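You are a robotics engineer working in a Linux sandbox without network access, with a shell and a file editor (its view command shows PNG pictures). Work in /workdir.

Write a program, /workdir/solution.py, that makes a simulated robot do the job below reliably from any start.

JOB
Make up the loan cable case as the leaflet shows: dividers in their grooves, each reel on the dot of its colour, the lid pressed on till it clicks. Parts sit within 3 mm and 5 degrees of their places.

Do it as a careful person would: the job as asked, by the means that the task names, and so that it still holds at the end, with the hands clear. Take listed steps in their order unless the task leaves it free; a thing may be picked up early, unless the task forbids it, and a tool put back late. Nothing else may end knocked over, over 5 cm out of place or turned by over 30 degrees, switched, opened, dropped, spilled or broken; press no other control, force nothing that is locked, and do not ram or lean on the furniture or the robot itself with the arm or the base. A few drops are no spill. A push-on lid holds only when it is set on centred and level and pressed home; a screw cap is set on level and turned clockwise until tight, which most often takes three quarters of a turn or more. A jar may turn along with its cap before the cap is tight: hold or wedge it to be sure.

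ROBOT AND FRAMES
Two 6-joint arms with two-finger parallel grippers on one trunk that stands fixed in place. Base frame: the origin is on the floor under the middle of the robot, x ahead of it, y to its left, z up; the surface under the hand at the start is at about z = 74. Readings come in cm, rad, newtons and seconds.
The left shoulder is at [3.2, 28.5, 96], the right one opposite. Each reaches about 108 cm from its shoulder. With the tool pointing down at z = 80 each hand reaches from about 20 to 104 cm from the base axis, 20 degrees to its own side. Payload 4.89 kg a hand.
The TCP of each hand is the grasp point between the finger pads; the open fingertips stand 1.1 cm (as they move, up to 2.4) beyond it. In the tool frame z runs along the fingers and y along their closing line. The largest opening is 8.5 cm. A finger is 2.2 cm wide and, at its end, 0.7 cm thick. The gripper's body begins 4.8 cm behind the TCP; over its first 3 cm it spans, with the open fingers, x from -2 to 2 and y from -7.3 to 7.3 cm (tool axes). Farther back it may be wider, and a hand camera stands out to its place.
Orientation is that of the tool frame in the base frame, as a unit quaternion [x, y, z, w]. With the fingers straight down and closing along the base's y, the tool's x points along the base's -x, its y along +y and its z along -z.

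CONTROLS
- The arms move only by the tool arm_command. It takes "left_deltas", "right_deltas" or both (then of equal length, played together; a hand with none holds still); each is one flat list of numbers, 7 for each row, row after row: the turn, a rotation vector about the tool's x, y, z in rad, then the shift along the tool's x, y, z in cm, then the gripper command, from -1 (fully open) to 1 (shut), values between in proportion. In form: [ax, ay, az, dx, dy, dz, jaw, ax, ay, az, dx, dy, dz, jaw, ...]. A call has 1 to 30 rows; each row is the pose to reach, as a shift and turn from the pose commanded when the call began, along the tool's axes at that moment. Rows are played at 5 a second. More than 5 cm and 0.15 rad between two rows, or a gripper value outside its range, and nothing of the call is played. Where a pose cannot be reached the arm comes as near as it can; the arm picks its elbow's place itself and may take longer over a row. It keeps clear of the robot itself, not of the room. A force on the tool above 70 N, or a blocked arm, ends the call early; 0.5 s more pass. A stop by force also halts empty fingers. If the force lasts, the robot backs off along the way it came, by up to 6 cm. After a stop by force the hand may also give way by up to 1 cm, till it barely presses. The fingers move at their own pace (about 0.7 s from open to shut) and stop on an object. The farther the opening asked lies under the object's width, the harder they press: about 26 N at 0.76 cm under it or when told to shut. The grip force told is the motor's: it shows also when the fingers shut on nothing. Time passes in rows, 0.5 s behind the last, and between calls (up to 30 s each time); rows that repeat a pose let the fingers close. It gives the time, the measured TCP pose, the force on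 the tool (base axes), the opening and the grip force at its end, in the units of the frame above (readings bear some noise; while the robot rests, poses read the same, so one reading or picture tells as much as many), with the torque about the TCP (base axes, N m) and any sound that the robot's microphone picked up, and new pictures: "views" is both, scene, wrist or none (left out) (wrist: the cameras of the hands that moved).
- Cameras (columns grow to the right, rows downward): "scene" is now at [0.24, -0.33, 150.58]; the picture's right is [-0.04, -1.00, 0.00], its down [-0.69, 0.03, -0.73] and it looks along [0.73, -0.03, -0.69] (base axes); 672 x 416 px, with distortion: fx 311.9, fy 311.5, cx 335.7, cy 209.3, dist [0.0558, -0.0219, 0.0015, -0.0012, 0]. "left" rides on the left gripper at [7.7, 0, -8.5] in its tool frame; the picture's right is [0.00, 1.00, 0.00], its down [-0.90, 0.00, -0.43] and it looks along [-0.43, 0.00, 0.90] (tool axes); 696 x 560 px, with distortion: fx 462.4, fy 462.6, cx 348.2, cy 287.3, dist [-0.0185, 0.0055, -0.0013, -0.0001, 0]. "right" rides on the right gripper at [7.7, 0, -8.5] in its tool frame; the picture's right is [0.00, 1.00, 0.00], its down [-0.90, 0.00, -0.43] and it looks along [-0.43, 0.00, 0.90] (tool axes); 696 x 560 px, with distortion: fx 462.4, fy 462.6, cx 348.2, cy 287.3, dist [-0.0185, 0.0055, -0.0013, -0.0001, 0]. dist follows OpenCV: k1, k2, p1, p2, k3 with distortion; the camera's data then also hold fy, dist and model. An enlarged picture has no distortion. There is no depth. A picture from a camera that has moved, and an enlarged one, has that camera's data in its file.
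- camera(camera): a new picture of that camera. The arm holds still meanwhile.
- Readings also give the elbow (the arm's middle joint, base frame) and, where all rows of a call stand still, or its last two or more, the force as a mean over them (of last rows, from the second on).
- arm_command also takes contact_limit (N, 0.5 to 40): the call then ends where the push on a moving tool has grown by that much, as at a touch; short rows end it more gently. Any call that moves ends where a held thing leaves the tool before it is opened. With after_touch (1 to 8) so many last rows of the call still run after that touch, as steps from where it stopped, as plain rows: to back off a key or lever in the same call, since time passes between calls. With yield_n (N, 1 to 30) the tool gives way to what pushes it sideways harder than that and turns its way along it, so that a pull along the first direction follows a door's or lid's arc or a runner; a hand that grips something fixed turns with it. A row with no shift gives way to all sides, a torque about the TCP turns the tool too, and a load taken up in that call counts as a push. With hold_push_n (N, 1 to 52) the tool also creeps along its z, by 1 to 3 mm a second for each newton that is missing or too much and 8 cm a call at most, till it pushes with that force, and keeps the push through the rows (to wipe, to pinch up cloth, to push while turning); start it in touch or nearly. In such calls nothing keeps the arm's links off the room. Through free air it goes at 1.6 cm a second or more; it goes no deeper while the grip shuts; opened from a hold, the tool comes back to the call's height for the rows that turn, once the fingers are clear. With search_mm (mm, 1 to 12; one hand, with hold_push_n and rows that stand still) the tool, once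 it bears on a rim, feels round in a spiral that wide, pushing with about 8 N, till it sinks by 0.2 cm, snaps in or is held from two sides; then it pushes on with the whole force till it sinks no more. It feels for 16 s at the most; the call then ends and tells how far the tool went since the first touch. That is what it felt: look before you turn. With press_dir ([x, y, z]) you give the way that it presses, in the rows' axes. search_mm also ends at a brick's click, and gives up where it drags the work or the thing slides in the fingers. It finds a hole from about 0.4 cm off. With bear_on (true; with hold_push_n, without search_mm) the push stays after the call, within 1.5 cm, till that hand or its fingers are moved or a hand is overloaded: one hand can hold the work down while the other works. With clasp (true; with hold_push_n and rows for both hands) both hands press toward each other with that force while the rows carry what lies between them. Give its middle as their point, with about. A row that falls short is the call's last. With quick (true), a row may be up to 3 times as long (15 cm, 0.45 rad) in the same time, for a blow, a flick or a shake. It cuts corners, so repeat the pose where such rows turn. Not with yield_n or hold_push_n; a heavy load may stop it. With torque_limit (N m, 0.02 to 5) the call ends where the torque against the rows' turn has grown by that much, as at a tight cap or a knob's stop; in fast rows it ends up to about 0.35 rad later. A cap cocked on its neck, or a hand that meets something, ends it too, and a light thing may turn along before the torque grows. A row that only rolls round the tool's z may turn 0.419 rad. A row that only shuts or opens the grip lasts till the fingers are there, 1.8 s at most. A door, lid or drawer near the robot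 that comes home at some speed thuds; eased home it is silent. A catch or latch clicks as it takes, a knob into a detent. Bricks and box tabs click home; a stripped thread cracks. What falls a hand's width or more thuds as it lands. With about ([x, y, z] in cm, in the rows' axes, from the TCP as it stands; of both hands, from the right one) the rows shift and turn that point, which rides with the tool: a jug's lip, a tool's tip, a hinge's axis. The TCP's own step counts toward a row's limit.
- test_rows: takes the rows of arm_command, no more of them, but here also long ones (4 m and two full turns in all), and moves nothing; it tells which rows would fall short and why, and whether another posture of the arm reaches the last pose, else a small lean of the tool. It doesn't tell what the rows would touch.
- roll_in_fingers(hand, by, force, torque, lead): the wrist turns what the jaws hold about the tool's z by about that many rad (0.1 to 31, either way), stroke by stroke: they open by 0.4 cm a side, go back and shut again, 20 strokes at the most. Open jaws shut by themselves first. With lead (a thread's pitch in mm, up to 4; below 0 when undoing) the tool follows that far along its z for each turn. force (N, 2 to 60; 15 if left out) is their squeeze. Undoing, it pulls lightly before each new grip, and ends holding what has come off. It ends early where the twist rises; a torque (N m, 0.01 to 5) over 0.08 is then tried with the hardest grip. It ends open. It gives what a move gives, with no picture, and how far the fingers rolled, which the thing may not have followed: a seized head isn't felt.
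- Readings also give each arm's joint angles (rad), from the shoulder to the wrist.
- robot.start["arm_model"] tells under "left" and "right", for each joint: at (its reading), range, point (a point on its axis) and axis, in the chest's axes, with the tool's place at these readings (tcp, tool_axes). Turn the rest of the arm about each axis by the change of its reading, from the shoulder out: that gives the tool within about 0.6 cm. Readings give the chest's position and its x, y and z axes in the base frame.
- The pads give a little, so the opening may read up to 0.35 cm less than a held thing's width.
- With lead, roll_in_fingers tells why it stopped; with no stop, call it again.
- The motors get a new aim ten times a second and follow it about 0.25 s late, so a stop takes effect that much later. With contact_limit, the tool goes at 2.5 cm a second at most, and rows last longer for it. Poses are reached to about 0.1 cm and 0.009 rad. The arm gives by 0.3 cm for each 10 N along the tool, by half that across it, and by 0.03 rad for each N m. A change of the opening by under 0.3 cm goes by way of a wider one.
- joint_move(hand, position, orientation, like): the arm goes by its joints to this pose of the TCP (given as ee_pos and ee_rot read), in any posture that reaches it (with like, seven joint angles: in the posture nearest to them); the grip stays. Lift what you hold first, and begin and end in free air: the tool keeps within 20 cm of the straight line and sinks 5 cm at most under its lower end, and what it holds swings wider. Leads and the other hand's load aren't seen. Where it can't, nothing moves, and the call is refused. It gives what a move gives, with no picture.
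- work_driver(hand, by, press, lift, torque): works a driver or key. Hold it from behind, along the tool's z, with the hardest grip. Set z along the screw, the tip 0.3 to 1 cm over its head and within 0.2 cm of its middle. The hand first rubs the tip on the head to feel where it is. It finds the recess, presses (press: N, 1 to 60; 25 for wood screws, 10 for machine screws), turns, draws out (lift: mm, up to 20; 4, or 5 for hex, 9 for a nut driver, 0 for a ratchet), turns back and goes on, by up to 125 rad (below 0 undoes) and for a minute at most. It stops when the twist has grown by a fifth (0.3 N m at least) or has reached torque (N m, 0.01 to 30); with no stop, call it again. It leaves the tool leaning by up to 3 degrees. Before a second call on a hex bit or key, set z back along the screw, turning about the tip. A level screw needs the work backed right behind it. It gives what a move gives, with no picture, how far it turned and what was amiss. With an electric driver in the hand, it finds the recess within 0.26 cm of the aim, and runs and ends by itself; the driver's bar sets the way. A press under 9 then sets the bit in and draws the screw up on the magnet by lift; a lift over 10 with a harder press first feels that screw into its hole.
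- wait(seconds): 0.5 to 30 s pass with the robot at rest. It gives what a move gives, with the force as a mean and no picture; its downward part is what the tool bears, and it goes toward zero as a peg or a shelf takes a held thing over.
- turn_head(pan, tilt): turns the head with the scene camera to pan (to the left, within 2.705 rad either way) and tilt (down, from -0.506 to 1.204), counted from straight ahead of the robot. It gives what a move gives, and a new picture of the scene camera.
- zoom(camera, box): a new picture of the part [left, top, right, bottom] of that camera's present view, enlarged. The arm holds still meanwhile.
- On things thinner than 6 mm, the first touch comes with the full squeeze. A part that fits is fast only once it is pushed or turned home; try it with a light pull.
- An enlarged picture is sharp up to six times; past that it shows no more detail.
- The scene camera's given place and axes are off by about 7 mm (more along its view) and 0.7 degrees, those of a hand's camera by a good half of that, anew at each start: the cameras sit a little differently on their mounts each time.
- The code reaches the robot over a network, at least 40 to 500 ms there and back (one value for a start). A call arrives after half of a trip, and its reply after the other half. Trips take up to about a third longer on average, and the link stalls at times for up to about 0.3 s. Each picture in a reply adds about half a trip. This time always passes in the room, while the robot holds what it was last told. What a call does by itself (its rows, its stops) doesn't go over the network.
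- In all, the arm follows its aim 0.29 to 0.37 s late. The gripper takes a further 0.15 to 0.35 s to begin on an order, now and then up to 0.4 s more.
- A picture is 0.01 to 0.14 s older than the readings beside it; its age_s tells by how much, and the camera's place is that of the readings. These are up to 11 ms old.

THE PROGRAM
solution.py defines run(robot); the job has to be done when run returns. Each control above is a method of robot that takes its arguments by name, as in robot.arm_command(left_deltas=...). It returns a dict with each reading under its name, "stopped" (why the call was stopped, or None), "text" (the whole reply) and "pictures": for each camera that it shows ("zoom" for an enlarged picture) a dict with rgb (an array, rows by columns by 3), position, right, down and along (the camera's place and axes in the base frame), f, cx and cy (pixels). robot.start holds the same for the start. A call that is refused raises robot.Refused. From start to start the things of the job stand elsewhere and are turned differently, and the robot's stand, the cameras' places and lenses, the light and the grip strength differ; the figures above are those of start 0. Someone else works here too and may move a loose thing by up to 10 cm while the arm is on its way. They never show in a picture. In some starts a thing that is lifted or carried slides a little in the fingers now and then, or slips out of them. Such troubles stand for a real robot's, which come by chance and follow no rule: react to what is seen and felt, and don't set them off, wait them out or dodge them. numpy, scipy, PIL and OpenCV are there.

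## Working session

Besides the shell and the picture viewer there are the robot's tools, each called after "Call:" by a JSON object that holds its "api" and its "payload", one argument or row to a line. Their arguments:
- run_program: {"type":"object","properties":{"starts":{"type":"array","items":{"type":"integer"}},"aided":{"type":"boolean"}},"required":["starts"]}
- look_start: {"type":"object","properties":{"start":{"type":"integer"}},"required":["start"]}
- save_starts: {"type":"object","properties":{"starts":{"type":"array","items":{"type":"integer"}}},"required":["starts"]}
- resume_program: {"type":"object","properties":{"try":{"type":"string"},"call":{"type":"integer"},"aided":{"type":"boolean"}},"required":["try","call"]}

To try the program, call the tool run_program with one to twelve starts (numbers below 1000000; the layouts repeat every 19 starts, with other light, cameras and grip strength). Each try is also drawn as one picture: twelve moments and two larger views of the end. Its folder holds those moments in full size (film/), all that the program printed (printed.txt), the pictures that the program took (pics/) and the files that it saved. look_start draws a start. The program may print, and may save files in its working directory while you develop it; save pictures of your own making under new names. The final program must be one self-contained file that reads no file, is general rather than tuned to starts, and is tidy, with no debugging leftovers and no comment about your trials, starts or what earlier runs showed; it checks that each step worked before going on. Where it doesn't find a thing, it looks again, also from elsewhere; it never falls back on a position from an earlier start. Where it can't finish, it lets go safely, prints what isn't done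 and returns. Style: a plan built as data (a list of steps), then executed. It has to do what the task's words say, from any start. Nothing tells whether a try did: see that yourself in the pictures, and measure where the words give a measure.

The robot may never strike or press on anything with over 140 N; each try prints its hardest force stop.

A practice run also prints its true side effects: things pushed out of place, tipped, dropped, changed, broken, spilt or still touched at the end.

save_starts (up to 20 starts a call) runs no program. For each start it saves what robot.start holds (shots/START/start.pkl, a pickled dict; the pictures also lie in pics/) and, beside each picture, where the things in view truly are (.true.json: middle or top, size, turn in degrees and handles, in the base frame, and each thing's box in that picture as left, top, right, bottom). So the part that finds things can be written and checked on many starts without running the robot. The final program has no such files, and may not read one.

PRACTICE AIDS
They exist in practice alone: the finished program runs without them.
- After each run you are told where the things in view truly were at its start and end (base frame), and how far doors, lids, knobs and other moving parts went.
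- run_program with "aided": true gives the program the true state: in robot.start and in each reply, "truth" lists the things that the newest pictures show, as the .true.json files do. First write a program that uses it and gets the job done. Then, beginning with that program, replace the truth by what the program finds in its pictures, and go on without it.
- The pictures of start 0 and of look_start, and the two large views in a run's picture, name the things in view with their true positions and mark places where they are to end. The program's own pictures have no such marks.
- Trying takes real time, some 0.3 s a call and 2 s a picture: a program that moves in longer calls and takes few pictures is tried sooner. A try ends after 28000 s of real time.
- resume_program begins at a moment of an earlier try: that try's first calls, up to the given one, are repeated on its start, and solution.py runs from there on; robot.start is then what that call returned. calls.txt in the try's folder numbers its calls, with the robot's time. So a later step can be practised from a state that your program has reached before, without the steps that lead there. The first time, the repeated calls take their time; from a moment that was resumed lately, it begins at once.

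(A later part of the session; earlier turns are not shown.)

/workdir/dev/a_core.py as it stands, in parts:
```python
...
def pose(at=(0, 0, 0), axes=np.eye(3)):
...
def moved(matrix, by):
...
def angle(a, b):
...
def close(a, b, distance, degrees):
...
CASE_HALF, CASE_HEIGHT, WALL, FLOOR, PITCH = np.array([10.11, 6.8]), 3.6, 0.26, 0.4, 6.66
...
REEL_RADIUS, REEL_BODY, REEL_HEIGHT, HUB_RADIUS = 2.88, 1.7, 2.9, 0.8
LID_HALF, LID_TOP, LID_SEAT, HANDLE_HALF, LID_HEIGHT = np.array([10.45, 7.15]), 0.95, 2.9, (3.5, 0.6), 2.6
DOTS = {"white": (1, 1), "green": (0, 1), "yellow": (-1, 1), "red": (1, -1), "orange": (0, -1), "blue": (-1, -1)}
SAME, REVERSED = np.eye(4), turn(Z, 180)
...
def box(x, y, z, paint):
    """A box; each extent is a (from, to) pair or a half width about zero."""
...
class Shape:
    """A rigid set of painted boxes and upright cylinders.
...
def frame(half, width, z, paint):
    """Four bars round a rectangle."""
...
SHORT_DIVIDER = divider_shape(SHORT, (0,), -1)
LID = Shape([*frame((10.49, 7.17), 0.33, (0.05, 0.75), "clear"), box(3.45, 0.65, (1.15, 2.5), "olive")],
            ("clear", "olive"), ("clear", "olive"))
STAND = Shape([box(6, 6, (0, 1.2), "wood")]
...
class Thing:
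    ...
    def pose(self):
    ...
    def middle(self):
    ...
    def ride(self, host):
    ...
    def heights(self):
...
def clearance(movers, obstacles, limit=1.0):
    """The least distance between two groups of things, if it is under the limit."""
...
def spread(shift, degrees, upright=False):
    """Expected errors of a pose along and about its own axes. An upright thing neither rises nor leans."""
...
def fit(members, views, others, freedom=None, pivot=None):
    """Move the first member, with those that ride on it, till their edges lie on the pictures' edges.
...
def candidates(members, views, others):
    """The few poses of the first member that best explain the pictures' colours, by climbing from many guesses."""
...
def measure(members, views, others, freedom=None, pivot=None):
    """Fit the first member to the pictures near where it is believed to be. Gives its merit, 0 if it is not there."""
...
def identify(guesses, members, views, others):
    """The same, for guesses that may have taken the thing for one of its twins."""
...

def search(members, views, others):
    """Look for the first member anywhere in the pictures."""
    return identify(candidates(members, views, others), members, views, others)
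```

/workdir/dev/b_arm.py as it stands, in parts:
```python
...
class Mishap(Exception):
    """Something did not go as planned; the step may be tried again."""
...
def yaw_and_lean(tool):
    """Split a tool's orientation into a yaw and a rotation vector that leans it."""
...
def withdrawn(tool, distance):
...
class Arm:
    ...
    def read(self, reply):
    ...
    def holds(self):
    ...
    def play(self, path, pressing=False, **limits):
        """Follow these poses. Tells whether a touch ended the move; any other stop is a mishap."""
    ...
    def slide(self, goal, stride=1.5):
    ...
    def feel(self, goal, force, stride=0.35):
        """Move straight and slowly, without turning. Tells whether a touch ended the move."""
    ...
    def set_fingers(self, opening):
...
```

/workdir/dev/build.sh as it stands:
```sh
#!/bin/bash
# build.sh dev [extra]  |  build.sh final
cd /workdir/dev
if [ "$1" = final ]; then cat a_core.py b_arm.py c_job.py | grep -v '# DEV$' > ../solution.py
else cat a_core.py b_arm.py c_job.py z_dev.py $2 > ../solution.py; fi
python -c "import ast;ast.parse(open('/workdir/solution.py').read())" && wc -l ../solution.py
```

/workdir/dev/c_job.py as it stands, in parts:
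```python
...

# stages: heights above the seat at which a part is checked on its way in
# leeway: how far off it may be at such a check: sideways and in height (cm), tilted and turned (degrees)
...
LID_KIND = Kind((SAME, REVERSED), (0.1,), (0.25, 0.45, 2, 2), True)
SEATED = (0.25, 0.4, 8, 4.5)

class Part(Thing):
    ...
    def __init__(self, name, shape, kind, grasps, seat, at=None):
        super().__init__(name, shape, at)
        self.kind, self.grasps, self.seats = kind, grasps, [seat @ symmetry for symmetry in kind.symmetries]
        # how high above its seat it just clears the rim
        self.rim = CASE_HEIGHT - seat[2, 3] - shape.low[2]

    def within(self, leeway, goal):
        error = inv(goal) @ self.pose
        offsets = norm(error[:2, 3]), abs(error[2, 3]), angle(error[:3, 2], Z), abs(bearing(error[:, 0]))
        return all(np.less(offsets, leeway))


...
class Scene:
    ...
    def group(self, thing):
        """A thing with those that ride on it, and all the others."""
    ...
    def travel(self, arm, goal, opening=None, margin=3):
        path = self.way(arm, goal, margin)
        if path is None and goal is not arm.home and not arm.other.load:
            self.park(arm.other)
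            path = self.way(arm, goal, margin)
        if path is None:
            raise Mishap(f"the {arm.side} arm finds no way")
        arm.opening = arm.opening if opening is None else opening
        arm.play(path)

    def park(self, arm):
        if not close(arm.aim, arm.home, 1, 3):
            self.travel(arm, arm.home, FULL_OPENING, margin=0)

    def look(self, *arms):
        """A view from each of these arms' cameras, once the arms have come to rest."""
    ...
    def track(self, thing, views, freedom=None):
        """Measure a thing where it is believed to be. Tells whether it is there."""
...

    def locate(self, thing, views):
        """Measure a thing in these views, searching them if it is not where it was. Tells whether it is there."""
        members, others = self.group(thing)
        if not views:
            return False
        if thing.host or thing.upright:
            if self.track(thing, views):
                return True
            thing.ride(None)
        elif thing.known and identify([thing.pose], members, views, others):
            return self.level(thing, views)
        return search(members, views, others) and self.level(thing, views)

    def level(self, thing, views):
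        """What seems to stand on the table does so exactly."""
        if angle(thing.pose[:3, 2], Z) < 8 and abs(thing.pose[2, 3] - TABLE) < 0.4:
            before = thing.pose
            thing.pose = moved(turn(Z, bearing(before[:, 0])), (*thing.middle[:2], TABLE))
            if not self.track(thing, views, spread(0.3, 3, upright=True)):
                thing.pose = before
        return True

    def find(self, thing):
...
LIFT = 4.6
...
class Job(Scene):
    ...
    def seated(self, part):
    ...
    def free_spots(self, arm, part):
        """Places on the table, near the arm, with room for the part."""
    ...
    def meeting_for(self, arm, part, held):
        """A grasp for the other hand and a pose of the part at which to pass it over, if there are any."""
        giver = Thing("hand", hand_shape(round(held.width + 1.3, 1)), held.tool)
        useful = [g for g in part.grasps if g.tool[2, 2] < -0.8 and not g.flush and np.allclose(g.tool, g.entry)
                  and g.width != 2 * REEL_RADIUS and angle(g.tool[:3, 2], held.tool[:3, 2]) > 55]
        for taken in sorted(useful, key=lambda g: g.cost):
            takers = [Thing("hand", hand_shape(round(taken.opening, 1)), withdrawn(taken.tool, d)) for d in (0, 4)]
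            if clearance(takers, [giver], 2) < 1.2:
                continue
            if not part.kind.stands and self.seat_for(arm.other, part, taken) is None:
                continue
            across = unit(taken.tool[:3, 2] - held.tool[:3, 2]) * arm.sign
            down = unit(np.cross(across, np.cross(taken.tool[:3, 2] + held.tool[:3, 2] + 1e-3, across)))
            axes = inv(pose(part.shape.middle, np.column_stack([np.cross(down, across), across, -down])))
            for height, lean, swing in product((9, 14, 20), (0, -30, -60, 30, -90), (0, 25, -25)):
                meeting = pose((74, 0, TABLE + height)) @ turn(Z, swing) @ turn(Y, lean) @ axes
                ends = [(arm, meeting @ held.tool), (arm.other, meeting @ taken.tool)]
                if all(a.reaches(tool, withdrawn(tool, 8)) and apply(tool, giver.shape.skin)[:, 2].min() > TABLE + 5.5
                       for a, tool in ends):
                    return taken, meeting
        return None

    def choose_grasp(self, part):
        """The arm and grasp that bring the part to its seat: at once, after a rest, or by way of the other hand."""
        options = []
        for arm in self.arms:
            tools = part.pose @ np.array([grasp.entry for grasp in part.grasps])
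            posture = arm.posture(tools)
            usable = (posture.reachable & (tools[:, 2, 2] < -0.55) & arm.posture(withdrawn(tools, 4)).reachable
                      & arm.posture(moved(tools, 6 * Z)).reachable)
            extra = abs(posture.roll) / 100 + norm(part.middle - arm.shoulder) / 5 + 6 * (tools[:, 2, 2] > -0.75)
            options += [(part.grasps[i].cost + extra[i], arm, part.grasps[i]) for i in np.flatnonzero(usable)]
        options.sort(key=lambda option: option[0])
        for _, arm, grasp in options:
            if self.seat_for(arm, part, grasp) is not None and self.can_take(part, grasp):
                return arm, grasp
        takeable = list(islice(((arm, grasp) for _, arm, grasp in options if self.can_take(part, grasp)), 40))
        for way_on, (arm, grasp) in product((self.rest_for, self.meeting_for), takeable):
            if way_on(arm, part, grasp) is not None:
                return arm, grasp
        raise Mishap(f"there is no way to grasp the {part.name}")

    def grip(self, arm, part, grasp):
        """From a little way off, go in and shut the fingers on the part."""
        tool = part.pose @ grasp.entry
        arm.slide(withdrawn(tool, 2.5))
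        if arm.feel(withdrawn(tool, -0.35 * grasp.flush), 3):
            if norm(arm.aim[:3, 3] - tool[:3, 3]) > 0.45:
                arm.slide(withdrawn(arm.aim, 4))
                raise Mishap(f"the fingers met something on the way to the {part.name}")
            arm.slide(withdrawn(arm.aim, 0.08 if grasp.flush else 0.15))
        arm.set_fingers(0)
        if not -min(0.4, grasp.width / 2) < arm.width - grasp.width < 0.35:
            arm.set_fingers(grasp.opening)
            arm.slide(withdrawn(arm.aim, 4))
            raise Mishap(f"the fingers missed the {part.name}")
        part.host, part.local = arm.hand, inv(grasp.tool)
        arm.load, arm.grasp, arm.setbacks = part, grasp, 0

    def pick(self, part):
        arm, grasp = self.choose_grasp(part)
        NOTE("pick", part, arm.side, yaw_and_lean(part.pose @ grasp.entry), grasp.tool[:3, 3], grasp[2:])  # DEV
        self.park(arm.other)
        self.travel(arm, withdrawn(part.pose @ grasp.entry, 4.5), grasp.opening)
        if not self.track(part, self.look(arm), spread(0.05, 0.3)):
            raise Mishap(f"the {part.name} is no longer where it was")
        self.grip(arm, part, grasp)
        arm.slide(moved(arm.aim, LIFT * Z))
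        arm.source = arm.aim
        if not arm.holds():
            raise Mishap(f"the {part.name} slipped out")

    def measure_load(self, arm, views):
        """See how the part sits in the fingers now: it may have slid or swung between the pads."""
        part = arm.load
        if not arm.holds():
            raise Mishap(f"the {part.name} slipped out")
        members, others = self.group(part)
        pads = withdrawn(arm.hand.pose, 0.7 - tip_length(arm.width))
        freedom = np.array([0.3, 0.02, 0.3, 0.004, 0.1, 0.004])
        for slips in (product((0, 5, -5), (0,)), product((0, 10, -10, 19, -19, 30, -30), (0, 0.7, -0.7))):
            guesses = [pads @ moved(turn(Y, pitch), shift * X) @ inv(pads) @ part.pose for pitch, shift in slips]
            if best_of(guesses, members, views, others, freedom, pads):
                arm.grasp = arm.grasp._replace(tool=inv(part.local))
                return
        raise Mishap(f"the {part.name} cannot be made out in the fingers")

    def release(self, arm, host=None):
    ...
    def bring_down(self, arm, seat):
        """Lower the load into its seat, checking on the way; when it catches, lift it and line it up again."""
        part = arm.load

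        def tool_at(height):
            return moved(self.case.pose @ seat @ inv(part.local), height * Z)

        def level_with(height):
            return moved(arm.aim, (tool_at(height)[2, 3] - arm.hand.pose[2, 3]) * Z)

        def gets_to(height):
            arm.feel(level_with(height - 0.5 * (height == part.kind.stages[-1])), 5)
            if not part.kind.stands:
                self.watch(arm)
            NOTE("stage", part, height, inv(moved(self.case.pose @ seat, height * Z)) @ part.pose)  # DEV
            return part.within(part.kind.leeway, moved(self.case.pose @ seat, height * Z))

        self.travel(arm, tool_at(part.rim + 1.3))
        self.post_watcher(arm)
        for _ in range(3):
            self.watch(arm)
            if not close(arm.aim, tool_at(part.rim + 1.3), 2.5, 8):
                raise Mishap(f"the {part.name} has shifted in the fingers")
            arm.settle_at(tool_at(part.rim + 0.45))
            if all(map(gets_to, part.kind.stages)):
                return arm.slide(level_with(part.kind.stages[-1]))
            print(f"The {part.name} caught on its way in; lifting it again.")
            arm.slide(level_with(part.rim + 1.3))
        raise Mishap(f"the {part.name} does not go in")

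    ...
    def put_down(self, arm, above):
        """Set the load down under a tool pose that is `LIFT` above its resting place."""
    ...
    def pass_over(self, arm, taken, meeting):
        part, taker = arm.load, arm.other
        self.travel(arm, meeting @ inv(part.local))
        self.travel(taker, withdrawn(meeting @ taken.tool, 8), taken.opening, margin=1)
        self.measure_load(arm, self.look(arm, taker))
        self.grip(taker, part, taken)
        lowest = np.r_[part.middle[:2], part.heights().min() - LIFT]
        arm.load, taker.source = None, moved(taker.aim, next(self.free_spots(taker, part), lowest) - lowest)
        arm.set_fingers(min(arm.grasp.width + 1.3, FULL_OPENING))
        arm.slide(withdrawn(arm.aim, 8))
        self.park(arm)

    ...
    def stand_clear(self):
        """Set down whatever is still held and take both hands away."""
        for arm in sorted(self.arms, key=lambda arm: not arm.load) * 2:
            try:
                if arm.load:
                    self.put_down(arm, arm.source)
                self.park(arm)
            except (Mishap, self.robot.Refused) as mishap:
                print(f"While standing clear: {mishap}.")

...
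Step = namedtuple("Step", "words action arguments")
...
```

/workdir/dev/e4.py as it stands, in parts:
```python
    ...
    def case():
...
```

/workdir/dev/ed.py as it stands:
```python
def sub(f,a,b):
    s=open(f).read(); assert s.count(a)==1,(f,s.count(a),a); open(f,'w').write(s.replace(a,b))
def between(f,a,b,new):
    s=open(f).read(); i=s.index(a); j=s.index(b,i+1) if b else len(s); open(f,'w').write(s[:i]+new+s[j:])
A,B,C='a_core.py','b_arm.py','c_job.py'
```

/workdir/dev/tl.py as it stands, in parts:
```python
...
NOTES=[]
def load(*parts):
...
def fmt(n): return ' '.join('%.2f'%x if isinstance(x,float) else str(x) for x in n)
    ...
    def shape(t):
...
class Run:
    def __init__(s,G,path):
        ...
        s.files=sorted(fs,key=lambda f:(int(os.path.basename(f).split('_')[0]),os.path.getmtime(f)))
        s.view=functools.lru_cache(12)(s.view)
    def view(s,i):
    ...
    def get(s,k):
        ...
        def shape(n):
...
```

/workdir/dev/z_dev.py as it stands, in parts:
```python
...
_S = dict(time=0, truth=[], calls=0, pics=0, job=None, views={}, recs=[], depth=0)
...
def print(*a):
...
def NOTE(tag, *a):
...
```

```bash
cd /workdir/dev; cat > t_l2.py <<'EOF'
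from tl import *
G=load('a_core'); globals().update(G)
def terr(th,r):
    t=[t for t in r['truth'] if t['name']=={'lid':'clear case lid','case':'loan cable case'}[th.name]][0]
    return th.middle-t['centre']
variants={'open':LID,
 'plate':Shape([*frame((10.49, 7.17), 0.33, (0.05, 0.75), "clear"), box(10.16,6.84,(0.7,0.95),'vague'), box(3.45, 0.65, (1.15, 2.5), "olive")],("clear", "olive"), ("clear", "olive")),
 'plate2':Shape([*frame((10.49, 7.17), 0.33, (0.05, 0.75), "clear"), box(9.2,5.9,(0.7,0.95),'vague'), box(3.45, 0.65, (1.15, 2.5), "olive")],("clear", "olive"), ("clear", "olive"))}
R=Run(G,'011_start5')
for k,r in enumerate(R.recs):
    if r['members'][0]['name']=='lid' and r['kind']=='measure' and k not in (262,263,319) and (k<275 or k>305):
        for n,S in variants.items():
            G['LID']=S
            members,views,others,r=R.get(k)
            if k in range(261,305):
                t=[t for t in r['truth'] if t['name']=='clear case lid'][0]; members[0].pose=moved(members[0].pose,t['centre']-members[0].middle)
            fit(members,views,others,r['freedom'],r['pivot']); e=terr(members[0],r)
            measure(members,views,others,r['freedom'],r['pivot']); print(k,n,fmt(NOTES[-1][2:]),e,'tilt %.1f'%angle(members[0].pose[:3,2],Z))
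EOF
python t_l2.py
```

```text
38 open 0.95 1297.77 0.95 44.55 [-0.04 -0.05  0.11] tilt 0.6
38 plate 0.98 613.00 0.96 36.86 [-0.03 -0.05  0.06] tilt 0.4
38 plate2 0.95 1154.00 0.96 44.44 [-0.04 -0.05  0.11] tilt 0.6
40 open 0.82 1118.35 0.95 44.44 [ 0.01 -0.05 -0.02] tilt 0.0
40 plate 0.99 630.00 0.96 36.90 [ 0.   -0.06 -0.02] tilt 0.0
40 plate2 0.80 974.00 0.95 44.34 [ 0.01 -0.04 -0.02] tilt 0.0
257 open 0.89 1336.39 0.95 40.85 [-0.02  0.02  0.07] tilt 0.8
257 plate 1.00 713.00 0.94 32.36 [-0.04  0.01 -0.02] tilt 0.5
257 plate2 0.88 1196.00 0.95 40.72 [-0.03  0.02  0.08] tilt 0.8
259 open 0.83 1206.00 0.95 40.44 [-0.01  0.02 -0.02] tilt 0.0
259 plate 0.99 709.00 0.94 32.46 [-0.03  0.02 -0.02] tilt 0.0
259 plate2 0.81 1056.00 0.95 40.48 [-0.01  0.02 -0.02] tilt 0.0
260 open 0.74 335.00 0.96 18.55 [0.   0.04 0.  ] tilt 0.3
260 plate 1.00 201.00 0.99 13.57 [ 0.01  0.03 -0.01] tilt 0.2
260 plate2 0.89 293.00 0.93 20.85 [0.   0.12 0.09] tilt 0.4
261 open 0.96 213.50 0.95 21.46 [-0.02 -0.04  0.13] tilt 0.0
261 plate 1.00 75.00 0.90 18.86 [0.06 0.03 0.03] tilt 1.3
261 plate2 0.82 127.37 0.87 21.60 [0.07 0.   0.13] tilt 1.3
266 open 0.94 353.08 0.92 21.34 [ 0.01 -0.    0.03] tilt 1.2
266 plate 0.98 234.99 0.85 19.04 [ 0.02  0.01 -0.3 ] tilt 0.5
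266 plate2 0.95 292.39 0.90 21.23 [0.01 0.   0.06] tilt 1.4
267 open 0.94 353.09 0.92 21.32 [ 0.01 -0.    0.03] tilt 1.2
267 plate 0.99 235.68 0.91 17.62 [ 0.02  0.01 -0.22] tilt 0.4
267 plate2 0.95 292.39 0.90 21.23 [0.01 0.   0.07] tilt 1.4
268 open 0.94 353.09 0.92 21.33 [ 0.01 -0.    0.03] tilt 1.2
268 plate 0.95 289.16 0.76 18.92 [-0.01 -0.   -0.71] tilt 4.3
268 plate2 0.95 292.39 0.90 21.23 [0.01 0.   0.07] tilt 1.4
271 open 0.97 440.85 0.94 21.65 [-0.02 -0.    0.07] tilt 0.8
271 plate 1.00 233.00 0.91 18.50 [-0.01  0.01 -0.04] tilt 1.6
271 plate2 0.96 364.00 0.91 21.24 [-0.01 -0.01  0.14] tilt 1.3
272 open 0.97 437.86 0.94 21.66 [-0.02 -0.01  0.08] tilt 0.8
272 plate 1.00 233.00 0.91 18.52 [-0.01  0.01 -0.03] tilt 1.6
272 plate2 0.96 366.00 0.91 21.24 [-0.01 -0.01  0.14] tilt 1.3
273 open 0.97 441.84 0.94 21.64 [-0.02  0.    0.07] tilt 0.8
273 plate 0.94 285.15 0.74 18.38 [-0.03 -0.01 -0.57] tilt 3.2
273 plate2 0.96 364.00 0.91 21.19 [-0.01 -0.01  0.13] tilt 1.4
307 open 0.83 336.03 0.94 35.62 [-0.02  0.03  0.09] tilt 0.8
307 plate 1.00 169.00 0.96 31.30 [-0.01  0.04  0.03] tilt 1.5
307 plate2 0.91 257.10 0.91 35.27 [-0.03  0.02  0.21] tilt 0.6
308 open 0.83 338.03 0.94 35.66 [-0.02  0.02  0.09] tilt 0.8
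308 plate 1.00 169.00 0.96 31.30 [-0.01  0.04  0.03] tilt 1.5
308 plate2 0.91 257.10 0.91 35.27 [-0.03  0.02  0.21] tilt 0.6
309 open 0.83 335.78 0.94 35.82 [-0.03  0.02  0.14] tilt 0.8
309 plate 1.00 169.00 0.96 31.29 [-0.01  0.04  0.03] tilt 1.5
309 plate2 0.91 257.11 0.91 35.26 [-0.03  0.02  0.21] tilt 0.6
312 open 0.92 1312.97 0.94 38.44 [ 0.02 -0.03  0.09] tilt 0.6
312 plate 0.99 664.00 0.97 30.88 [ 0.03 -0.02 -0.04] tilt 0.3
312 plate2 0.92 1195.96 0.94 38.49 [ 0.01 -0.03  0.1 ] tilt 0.7
313 open 0.81 1168.00 0.95 38.58 [ 0.03 -0.03 -0.02] tilt 0.0
313 plate 0.99 664.00 0.97 30.89 [ 0.04 -0.03 -0.02] tilt 0.0
313 plate2 0.80 1032.00 0.95 38.58 [ 0.03 -0.03 -0.02] tilt 0.0
314 open 0.77 414.56 0.97 18.74 [ 0.   -0.01  0.01] tilt 0.4
314 plate 1.00 283.00 0.97 14.17 [ 0.   -0.01 -0.01] tilt 0.3
314 plate2 0.74 345.71 0.95 19.04 [ 0.   -0.01 -0.01] tilt 0.5
315 open 0.64 911.68 0.70 36.70 [-0.15 -0.07  1.01] tilt 7.6
315 plate 0.99 761.00 0.95 31.05 [0.01 0.   0.09] tilt 0.2
315 plate2 0.73 989.93 0.71 37.95 [-0.08 -0.15  1.26] tilt 5.8
316 open 0.65 363.19 0.77 20.61 [-0.19 -0.11  0.63] tilt 6.3
316 plate 0.61 175.73 0.76 15.73 [-0.25 -0.06  0.89] tilt 8.0
316 plate2 0.59 321.20 0.71 20.84 [-0.21 -0.12  0.79] tilt 7.5
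317 open 0.59 713.60 0.68 36.05 [-0.23 -0.06  1.03] tilt 9.1
317 plate 0.94 676.83 0.93 30.32 [ 0.13  0.01 -0.09] tilt 1.0
317 plate2 0.57 604.09 0.70 35.68 [-0.2  -0.06  1.04] tilt 8.5
318 open 0.93 1410.50 0.97 37.58 [-0.02 -0.01  0.1 ] tilt 0.4
318 plate 0.99 715.00 0.97 30.32 [-0.01  0.02 -0.01] tilt 0.0
318 plate2 0.94 1287.50 0.97 37.48 [-0.02 -0.01  0.1 ] tilt 0.4
321 open 0.86 1306.00 0.95 37.98 [-0.01  0.   -0.02] tilt 0.0
321 plate 1.00 715.00 0.97 30.30 [-0.01  0.02 -0.02] tilt 0.0
321 plate2 0.84 1163.00 0.95 37.94 [-0.01  0.   -0.02] tilt 0.0
322 open 0.79 478.98 0.95 20.67 [-0.03  0.02 -0.  ] tilt 0.4
322 plate 1.00 277.00 0.94 15.32 [-0.03  0.01 -0.01] tilt 0.2
322 plate2 0.77 409.00 0.94 20.76 [-0.03  0.02 -0.01] tilt 0.5
```

```bash
cd /workdir/dev; cat > /tmp/e.py <<'EOF'
from ed import *
sub(A,'''LID = Shape([*frame((10.49, 7.17), 0.33, (0.05, 0.75), "clear"), box(3.45, 0.65, (1.15, 2.5), "olive")],
            ("clear", "olive"), ("clear", "olive"))''','''LID = Shape([*frame((10.49, 7.17), 0.33, (0.05, 0.75), "clear"), box(10.16, 6.84, (0.05, 0.75), "vague"),
             box(3.45, 0.65, (1.15, 2.5), "olive")], ("clear", "olive"), ("clear", "olive"))''')
sub(A,'''LID_HALF, LID_TOP, LID_SEAT, HANDLE_HALF, LID_HEIGHT = np.array([10.45, 7.15]), 0.95, 2.9, (3.5, 0.6), 2.6''','''LID_TOP, LID_SEAT, HANDLE_HALF = 0.95, 2.9, (3.5, 0.6)''')
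sub(A,'''def search(members, views, others):
    """Look for the first member anywhere in the pictures."""
    return identify(candidates(members, views, others), members, views, others)''','''def search(members, views, others):
    """Look for the first member where it was, and anywhere else in the pictures."""
    guesses = [members[0].pose] if members[0].known else []
    return identify(guesses + candidates(members, views, others), members, views, others)''')
between(C,'    def locate(','    def level(','''    def locate(self, thing, views):
        """Measure a thing in these views, searching them unless it is in a fixed place. Tells whether it is there."""
        if not views:
            return False
        if (thing.host or thing.upright) and self.track(thing, views):
            return True
        thing.ride(None)
        members, others = self.group(thing)
        found = search(members, views, others)
        if found:
            self.level(thing, views)
        return found

''')
sub(C,'''                thing.pose = before
        return True
''','''                thing.pose = before
''')
sub(C,'''        arm.play(path)

''','''        arm.play(path)
        # Commands are relative, so the pose that they count from would drift if it were never read afresh.
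        arm.aim = arm.hand.pose

''')
between(C,'# stages:','SEATED =','''# hover: how far above the rim a part waits while it and the case are measured
# stages: heights above the seat at which it is checked on its way in
# leeway: how far off it may be at such a check: sideways and in height (cm), tilted and turned (degrees)
Kind = namedtuple("Kind", "symmetries hover stages leeway stands")
DIVIDER_KIND = Kind((SAME, REVERSED), 1.3, (2.6, 0), (0.25, 0.45, 2, 2), False)
REEL_KIND = Kind((SAME,), 1.3, (0,), (0.25, 0.45, 9, 4), True)
LID_KIND = Kind((SAME, REVERSED), 5, (0.1,), (0.3, 0.4, 2, 2), True)
''')
sub(C,'''        self.rim = CASE_HEIGHT - seat[2, 3] - shape.low[2]
''','''        self.rim = CASE_HEIGHT - seat[2, 3] - shape.low[2]
        self.misses = []

    def cost_of(self, grasp):
        """A grasp's cost, raised for each time that one like it has failed."""
        return grasp.cost + 3 * sum(close(grasp.entry, entry, 2, 11) for entry in self.misses)
''')
sub(C,'''            options += [(part.grasps[i].cost + extra[i], arm, part.grasps[i]) for i in np.flatnonzero(usable)]''','''            options += [(part.cost_of(part.grasps[i]) + extra[i], arm, part.grasps[i]) for i in np.flatnonzero(usable)]''')
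sub(C,'''        for taken in sorted(useful, key=lambda g: g.cost):''','''        for taken in sorted(useful, key=part.cost_of):''')
between(C,'    def grip(','    def measure_load(','''    def grip(self, arm, part, grasp):
        """From a little way off, go in and shut the fingers on the part."""
        tool = part.pose @ grasp.entry
        arm.slide(withdrawn(tool, 2.5))
        touched = arm.feel(withdrawn(tool, -0.35 * grasp.flush), 3)
        if not touched or norm(arm.aim[:3, 3] - tool[:3, 3]) < 0.45:
            if touched:
                arm.slide(withdrawn(arm.aim, 0.08 if grasp.flush else 0.15))
            arm.set_fingers(0)
        if arm.opening or not -min(0.4, grasp.width / 2) < arm.width - grasp.width < 0.35:
            part.misses.append(grasp.entry)
            arm.set_fingers(grasp.opening)
            arm.slide(withdrawn(arm.aim, 4))
            raise Mishap(f"the fingers missed the {part.name}")
        # The pads centre the part and square it up, but do not move it along their faces.
        offset = (inv(arm.hand.pose) @ part.pose @ grasp.tool)[:3, 3] * (1, 0, 1)
        part.host, part.local = arm.hand, pose(offset) @ inv(grasp.tool)
        arm.load, arm.grasp, arm.setbacks = part, grasp, 0

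    def lay_by(self, arm):
        """A tool pose that holds the load `LIFT` above a free spot on the table."""
        below = np.r_[arm.load.middle[:2], arm.load.heights().min() - LIFT]
        return moved(arm.aim, next(self.free_spots(arm, arm.load), below) - below)

    def pick(self, part):
        arm, grasp = self.choose_grasp(part)
        NOTE("pick", part, arm.side, yaw_and_lean(part.pose @ grasp.entry), grasp.tool[:3, 3], grasp[2:])  # DEV
        self.park(arm.other)
        self.travel(arm, withdrawn(part.pose @ grasp.entry, 4.5), grasp.opening)
        if not self.track(part, self.look(arm), spread(0.05, 0.3)):
            raise Mishap(f"the {part.name} is no longer where it was")
        at_case = clearance([part], [self.case]) < 1
        self.grip(arm, part, grasp)
        arm.source = moved(arm.aim, LIFT * Z)
        arm.slide(arm.source)
        if at_case:
            arm.source = self.lay_by(arm)
        if not arm.holds():
            raise Mishap(f"the {part.name} slipped out")

''')
sub(C,'''        lowest = np.r_[part.middle[:2], part.heights().min() - LIFT]
        arm.load, taker.source = None, moved(taker.aim, next(self.free_spots(taker, part), lowest) - lowest)
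''','''        arm.load, taker.source = None, self.lay_by(taker)
''')
sub(C,'''        self.travel(arm, tool_at(part.rim + 1.3))
''','''        hover = part.rim + part.kind.hover
        self.travel(arm, tool_at(hover))
''')
sub(C,'''            if not close(arm.aim, tool_at(part.rim + 1.3), 2.5, 8):''','''            if not close(arm.aim, tool_at(hover), 2.5, 8):''')
sub(C,'''            arm.slide(level_with(part.rim + 1.3))''','''            arm.slide(level_with(hover))''')
sub(C,'''                if arm.load:
                    self.put_down(arm, arm.source)
                self.park(arm)''','''                if arm.load and (self.closed or not arm.holds()):
                    self.release(arm)
                elif arm.load:
                    self.put_down(arm, arm.source)
                self.park(arm)''')
EOF
PYTHONPATH=. python /tmp/e.py; grep -n "LID_HALF\|LID_HEIGHT" *.py | head; sed -n '/def post_watcher/,/def put_down/p' c_job.py; ./build.sh dev
```

```text
old_a_core.py:76:LID_HALF, LID_SKIRT, LID_TOP, HANDLE_HALF, LID_HEIGHT = np.array([10.45, 7.15]), 0.7, 0.95, (3.5, 0.7), 2.6
old_a_core.py:192:LID = Shape([box(*LID_HALF, (0, LID_TOP), "clear"), box(*HANDLE_HALF, (LID_TOP, LID_HEIGHT), "olive")],
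    def post_watcher(self, arm):
        """Put the other hand's camera where it sees the load from the side."""
        watcher, part = arm.other, arm.load
        own = bearing(part.middle - watcher.shoulder)
        sideways = bearing(arm.aim[:3, 1])
        headings = [h for h in (sideways, sideways + 180) if abs(wrap(h - own)) < 100] + [own] * part.kind.stands
        points = apply(part.local, part.shape.edges[0][::7])

        def suits(tool):
            camera = (inv(arm.aim) @ tool @ MOUNT)[:3, 3]
            return ((arm.hand.shape.cast(camera, points - camera)[0] < 1).mean() < 0.45
                    and watcher.apart(tool, moved(arm.aim, -5 * Z), 4))

        tools = self.viewpoints(watcher, part.middle - 1.5 * Z, headings, 52, 32)
        if not self.take_viewpoint(watcher, filter(suits, tools)):
            raise Mishap(f"the {part.name} cannot be seen from the side")

    def watch(self, arm):
        """Measure the case and the load with both cameras."""
        views = self.look(arm, arm.other)
        self.measure_load(arm, views)
        if not self.track(self.case, views):
            raise Mishap("the case is no longer where it was")

    def bring_down(self, arm, seat):
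        """Lower the load into its seat, checking on the way; when it catches, lift it and line it up again."""
        part = arm.load

        def tool_at(height):
            return moved(self.case.pose @ seat @ inv(part.local), height * Z)

        def level_with(height):
            return moved(arm.aim, (tool_at(height)[2, 3] - arm.hand.pose[2, 3]) * Z)

        def gets_to(height):
            arm.feel(level_with(height - 0.5 * (height == part.kind.stages[-1])), 5)
            if not part.kind.stands:
                self.watch(arm)
            NOTE("stage", part, height, inv(moved(self.case.pose @ seat, height * Z)) @ part.pose)  # DEV
            return part.within(part.kind.leeway, moved(self.case.pose @ seat, height * Z))

        hover = part.rim + part.kind.hover
        self.travel(arm, tool_at(hover))
        self.post_watcher(arm)
        for _ in range(3):
            self.watch(arm)
            if not close(arm.aim, tool_at(hover), 2.5, 8):
                raise Mishap(f"the {part.name} has shifted in the fingers")
            arm.settle_at(tool_at(part.rim + 0.45))
            if all(map(gets_to, part.kind.stages)):
                return arm.slide(level_with(part.kind.stages[-1]))
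            print(f"The {part.name} caught on its way in; lifting it again.")
            arm.slide(level_with(hover))
        raise Mishap(f"the {part.name} does not go in")

    def press_home(self, arm):
        """Press the lid down step by step till it clicks."""
        start, clicked = arm.aim, False
        while not clicked and arm.force[2] < 40 and start[2, 3] - arm.aim[2, 3] < 3:
            arm.play([moved(arm.aim, -0.25 * Z)] * 2, pressing=True)
            clicked = "snap" in arm.text or "click" in arm.text
        self.closed = clicked
        arm.slide(moved(start, -0.05 * Z), 0.5)
        if not clicked:
            raise Mishap("the lid does not click")

    def put_down(self, arm, above):
1605 ../solution.py
```

```bash
cd /workdir/dev; cat > mk_resume.py <<'EOF'
# mk_resume.py RUN TIME FIRST_STEP_INDEX [inject code file] -> x_resume.py (state of that run at that robot time)
import sys,pickle,numpy as np,glob
run,t,first=sys.argv[1],float(sys.argv[2]),int(sys.argv[3])
d=pickle.load(open('/workdir/runs/'+run+'/recs.pkl','rb'))
poses={}
for r in d['recs']:
    if r['time']>t: break
    for th in r['others']+r['members']:
        if th['pose'] is not None: poses[th['name']]=th['pose']
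    if r['kind']=='measure' and r['merit']: poses[r['members'][0]['name']]=r['result'][0]
cams={}
for i in sorted(d['views']):
    v=d['views'][i]; side=int(not np.allclose(v['carrier'],v['hands'][0][1]))
    cams[side]=((np.linalg.inv(v['carrier'])@v['pose']).tolist(),np.array(v['balance']).tolist())
src=f'''
_POSES={ {k:np.round(v,6).tolist() for k,v in poses.items()} }
_CAMS={cams}
def _restore(job):
    for i, arm in enumerate(job.arms):
        arm.mount, arm.balance = map(np.array, _CAMS[i]); arm.opening = min(arm.width, 8.5)
    job.case.pose, job.stand.pose = np.array(_POSES['case']), np.array(_POSES['stand'])
    for name, part in job.parts.items():
        if name in _POSES:
            part.pose = np.array(_POSES[name])
            if job.seated(part): part.ride(job.case)
            elif part.host and clearance([part], [job.stand]) > 0.3: part.ride(None)
    _S['job'] = job
PLAN = [Step('restore', _restore, ())] + PLAN[{first}:]
'''
if len(sys.argv)>4: src+=open(sys.argv[4]).read()
open('x_resume.py','w').write(src)
EOF
python mk_resume.py 011_start5 1207 11; ./build.sh dev x_resume.py; grep -n "^62[5-9]" ../runs/011_start5/calls.txt
```

```text
1619 ../solution.py
625:625 1205.4 s arm_command
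626:626 1206.7 s wait
627:627 1206.9 s camera
628:628 1211.5 s arm_command
629:629 1215.6 s arm_command
```

Call:
{"api": "resume_program", "payload": {
  "try": "011_start5",
  "call": 628,
  "aided": true
}}

```text
start 5: the program ran to its end; ended at 1277 s after 33 calls; force stops 0; side effects: none; picture: runs/012_start5/film.png
truly, at the start (base frame, cm): loan cable case middle [83.9, -0.5, 75.8], turned -64.0 degrees; yellow cable reel middle [70.9, -31.2, 75.4], turned -142.0 degrees; green cable reel middle [81.8, -18.3, 75.4], turned -61.0 degrees; white cable reel middle [68.7, -19.6, 75.4], turned 66.0 degrees; blue cable reel middle [95.5, -33.2, 75.4], turned 127.0 degrees; orange cable reel middle [96.5, -17.6, 75.4], turned -93.0 degrees; red cable reel middle [83.9, -32.6, 75.4], turned -47.0 degrees; long divider middle [76.5, 24.7, 76.5], turned -84.0 degrees; short divider middle [67.5, 23.8, 76.5], turned -84.0 degrees; short divider middle [72.0, 24.2, 76.5], turned -84.0 degrees; clear case lid middle [90.1, 25.9, 75.3], turned -101.0 degrees; divider stand middle [72.0, 24.2, 75.0], turned -84.0 degrees
truly, at the end (base frame, cm): loan cable case middle [83.9, -0.2, 75.8], turned -64.0 degrees; yellow cable reel middle [84.0, 7.2, 75.8], turned -66.0 degrees; green cable reel middle [87.0, 1.4, 75.8], turned -65.0 degrees; white cable reel middle [89.8, -4.8, 75.8], turned -63.0 degrees; blue cable reel middle [78.0, 4.3, 75.8], turned -65.0 degrees; orange cable reel middle [81.0, -1.6, 75.8], turned -65.0 degrees; red cable reel middle [83.9, -7.6, 75.8], turned -65.0 degrees; long divider middle [83.9, -0.2, 75.7], turned 116.0 degrees; short divider middle [82.4, 2.8, 75.7], turned 26.0 degrees; short divider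 middle [85.4, -3.2, 75.7], turned -154.0 degrees; clear case lid middle [83.9, -0.2, 78.2], turned -64.0 degrees; divider stand middle [71.7, 24.2, 75.0], turned -84.0 degrees
END t=1277 calls=33 pics=5 cpu=2
```

```bash
cd /workdir/runs/012_start5; cut -c1-230 out.txt
```

```text
   0.0 >> Done: restore.
1214.9     play#1 l 11  [88.97 27.47 94.94] yaw -54 [0. 2.] e [-0.    0.03 -0.09] 0.5 w 8.52 F [1.2, 0.7, 0.5]  
1220.3     play#4 l 15  [88.78 25.07 95.05] yaw 29 [0. 2.] e [ 0.07 -0.02 -0.01] 0.4 w 8.52 F [0.3, 0.9, -0.1]  
1221.6   measure#0 lid sup 0.99 n 665 share 0.96 bal 33.8 [92.58 26.51 75.27] err [-0.02  0.01 -0.03] yaw -0.6 tilt 0.4/0
1221.6   measure#1 lid sup 0.99 n 665 share 0.96 bal 33.8 [92.58 26.51 75.27] err [-0.02  0.01 -0.03] yaw -0.6 tilt 0.4/0
1221.6   SEARCH#2 lid True [0, 1]
1221.6   measure#3 lid sup 0.99 n 665 share 0.96 bal 34.0 [92.59 26.51 75.28] err [-0.01  0.01 -0.02] yaw -0.6 tilt 0.0/0
1221.6   LOCATE lid True err [-0.01  0.01 -0.02] yaw -0.6 tilt 0.0/0
1221.6   pick lid left (np.float64(-6.614996278209351), array([-0., -0., -0.])) [-0.   -0.    2.89] (7.0, 8.5, 0.0, False)
1225.2     play#7 l 8  [92.58 26.62 81.39] yaw -7 [0. 0.] e [-0.01  0.11  0.  ] 0.2 w 8.52 F [0.1, 0.3, 0.1]  
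1226.5   measure#4 lid sup 1.00 n 278 share 0.94 bal 16.8 [92.6  26.52 75.29] err [-0.    0.02 -0.01] yaw -0.6 tilt 0.2/0
1228.0     play#10 l 2  [92.56 26.52 79.42] yaw -6 [-0. -0.] e [-0.03  0.    0.02] 0.3 w 8.52 F [0.9, -0.4, 0.5]  
1230.5     play#11 l 8 {'contact_limit': 3} [92.56 26.43 76.94] yaw -6 [-0. -0.] e [-0.03 -0.09  0.04] 0.3 w 8.52 F [-0.3, 0.2, -0.6]  
1233.2     play#12 l 3  [92.56 26.43 76.95] yaw -6 [-0. -0.] e [-0.03 -0.09  0.05] 0.3 w 6.98 F [-0.4, -0.4, 2.7]  
1234.9     play#13 l 4  [92.58 26.44 81.43] yaw -6 [-0. -0.] e [-0.01 -0.08 -0.07] 0.3 w 6.98 F [-0.3, 0.3, -1.0]  
1238.6     play#14 l 14  [83.73 -0.33 85.42] yaw 26 [ 0. -0.] e [-0.08 -0.01 -0.07] 0.2 w 6.98 F [-0.2, 0.1, -1.6]  
1243.7     play#15 r 21  [ 86.32 -12.86 100.02] yaw 101 [ -0. -27.] e [ 0.12  0.02 -0.18] 0.3 w 8.53 F [0.0, 0.2, 1.2]  
1245.0   measure#5 lid sup 0.98 n 295 share 0.90 bal 19.6 [83.76 -0.36 83.55] err [-0.04 -0.06 -0.25] yaw -0.4 tilt 1.8/0
1245.0   measure#6 lid sup 0.98 n 295 share 0.90 bal 19.6 [83.76 -0.36 83.55] err [-0.04 -0.06 -0.25] yaw -0.4 tilt 1.8/0
1245.0   measure#7 lid sup 0.98 n 294 share 0.90 bal 19.6 [83.76 -0.36 83.55] err [-0.04 -0.06 -0.25] yaw -0.4 tilt 1.8/0
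1245.0   measure#8 case sup 0.93 n 228 share 0.62 bal 13.7 [83.85 -0.34 75.8 ] err [ 0.05 -0.04 -0.  ] yaw -0.2 tilt 0.0/0
1249.3     play#19 l 11  [83.96 -0.38 81.14] yaw 26 [-0.  2.] e [ 0.06 -0.07  0.01] 0.4 w 6.98 F [0.8, -1.0, -0.5]  
1249.3   settle [0.03 0.09 0.01] [-0.17 -0.    0.33]
1252.0     play#20 l 9  [83.85 -0.34 81.17] yaw 26 [-0.  2.] e [ 0.01 -0.09  0.05] 0.3 w 6.98 F [0.5, -0.7, 0.1]  
1252.0   settle [-0.06  0.    0.04] [-0.14 -0.11 -0.25]
1254.1     play#21 l 5 {'contact_limit': 5} [83.88 -0.34 79.98] yaw 26 [-0.  1.] e [ 0.04 -0.09  0.39] 0.7 w 6.98 F [-1.1, 0.2, 1.3] stopped in row 5 (left hand): the force on the tool changed by as much as w 
1254.1   STAGE lid 0.1 [ 0.02  0.01 -0.15] [ 0.61 -0.07 -0.14]
1255.2     play#22 l 1  [83.87 -0.34 80.09] yaw 26 [-0.  2.] e [ 0.03 -0.09 -0.04] 0.2 w 6.98 F [0.0, -0.1, -0.9]  
1256.5     play#23 l 2  [83.92 -0.35 79.97] yaw 26 [-0.  1.] e [ 0.08 -0.1   0.09] 0.5 w 6.98 F [-0.6, 0.0, 2.4]  
1257.8     play#24 l 2  [83.92 -0.34 79.95] yaw 26 [-0.  1.] e [ 0.08 -0.09  0.32] 0.6 w 6.98 F [-1.9, -2.1, 5.1]  
1259.0     play#25 l 2  [83.94 -0.35 79.94] yaw 26 [-0.  1.] e [ 0.1  -0.1   0.56] 0.6 w 6.98 F [-2.9, 0.2, 11.3]  
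1260.3     play#26 l 2  [83.95 -0.36 79.94] yaw 26 [-0.  1.] e [ 0.11 -0.11  0.81] 0.6 w 6.98 F [-3.9, 1.2, 14.1]  
1261.6     play#27 l 2  [83.94 -0.35 79.93] yaw 26 [-0.  1.] e [ 0.1  -0.1   1.05] 0.6 w 6.98 F [-1.4, 0.4, 17.5]  
1262.8     play#28 l 2  [83.9  -0.36 79.85] yaw 26 [-0.  1.] e [ 0.06 -0.11  1.22] 0.5 w 6.98 F [-6.7, 2.5, 22.8]  ['heard: snap']
1264.3     play#29 l 3  [83.91 -0.22 79.86] yaw 26 [-0.  1.] e [ 0.07  0.03 -0.22] 0.3 w 6.98 F [-0.4, 1.3, -4.2]  
1266.2     play#30 l 3  [83.91 -0.25 80.07] yaw 26 [-0.  1.] e [ 0.07  0.   -0.01] 0.3 w 8.34 F [-0.3, 0.9, -0.6]  
1267.7     play#31 l 3  [83.96 -0.24 84.1 ] yaw 26 [-0.  1.] e [ 0.01 -0.02  0.02] 0.4 w 8.34 F [0.0, 0.2, -0.4]  
1267.7 >> Done: press the lid on till it clicks.
1271.5     play#32 l 15  [57.93 37.95 97.83] yaw -0 [ 0. -0.] e [-0.07 -0.05 -0.17] 0.2 w 8.34 F [0.0, 0.4, 0.0]  
1276.6     play#33 r 21  [ 57.91 -38.    98.02] yaw -0 [-0. -0.] e [-0.09  0.    0.02] 0.4 w 8.53 F [0.6, 0.6, -0.4]  
```

View /workdir/runs/012_start5/film.png

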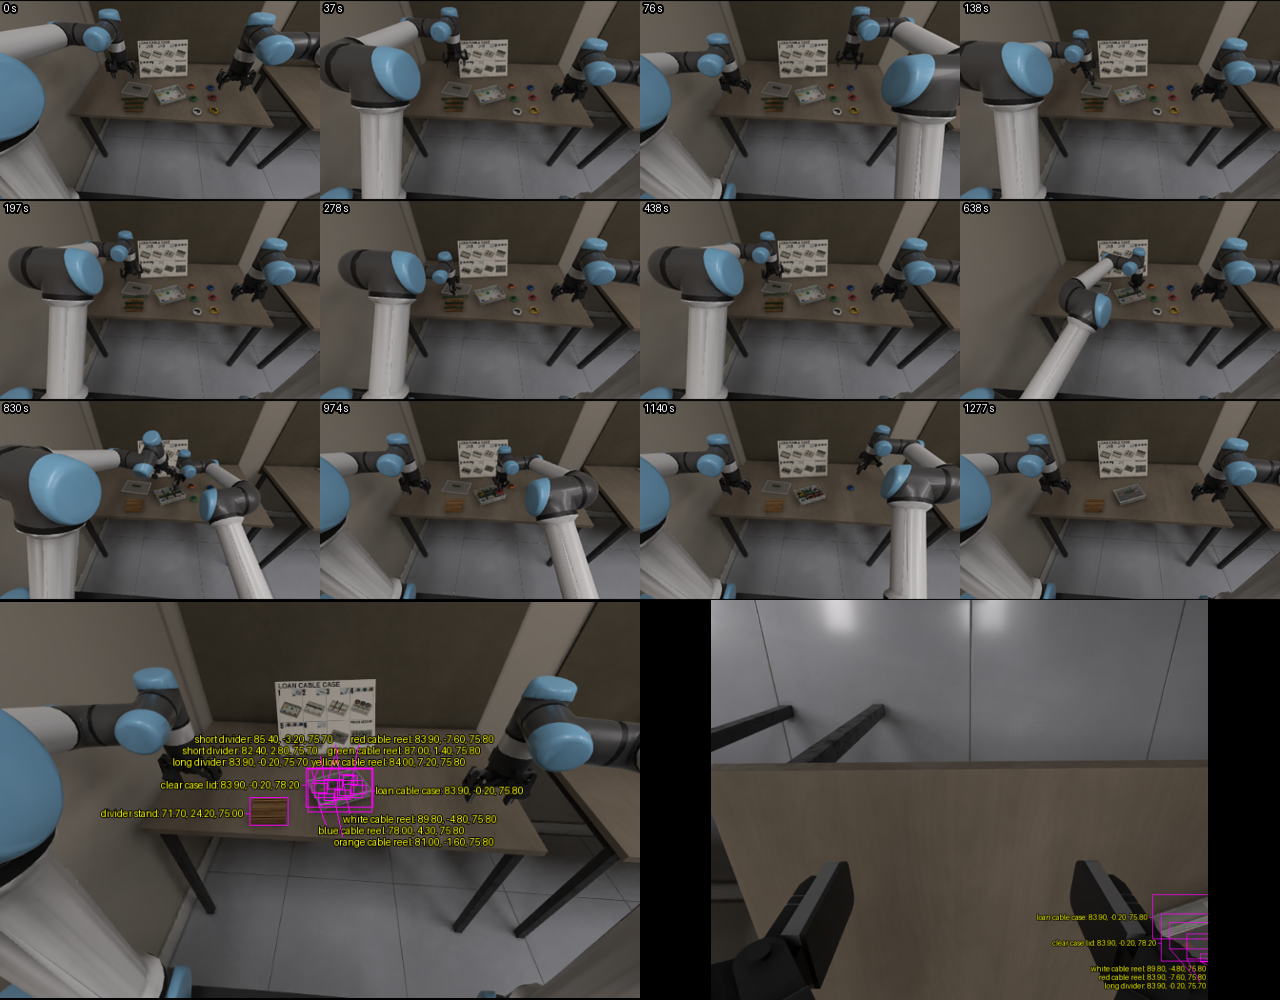

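```bash
cd /workdir/dev; ls ../runs/012_start5/pics | tail -7; cat > /tmp/p.py <<'EOF'
import re
s=open('/workdir/dev/tl.py').read()
s=s.replace("s.view=functools","s.files=s.files[len(s.files)-len(s.meta):] if len(s.files)>len(s.meta) else s.files\n        s.view=functools")
open('/workdir/dev/tl.py','w').write(s)
EOF
python /tmp/p.py; python t_z.py 012_start5 5 8
```

```text
691_left.png
694_left.json
694_left.png
702_left.json
702_left.png
703_right.json
703_right.png
5 lid 16.907860883139655 ['0.98 295.06 0.90 19.61'] [ 0.02 -0.01 -0.2 ]
8 case 7.378828223786807 ['0.93 228.02 0.62 13.66'] [ 0.02 -0.03  0.  ]
```

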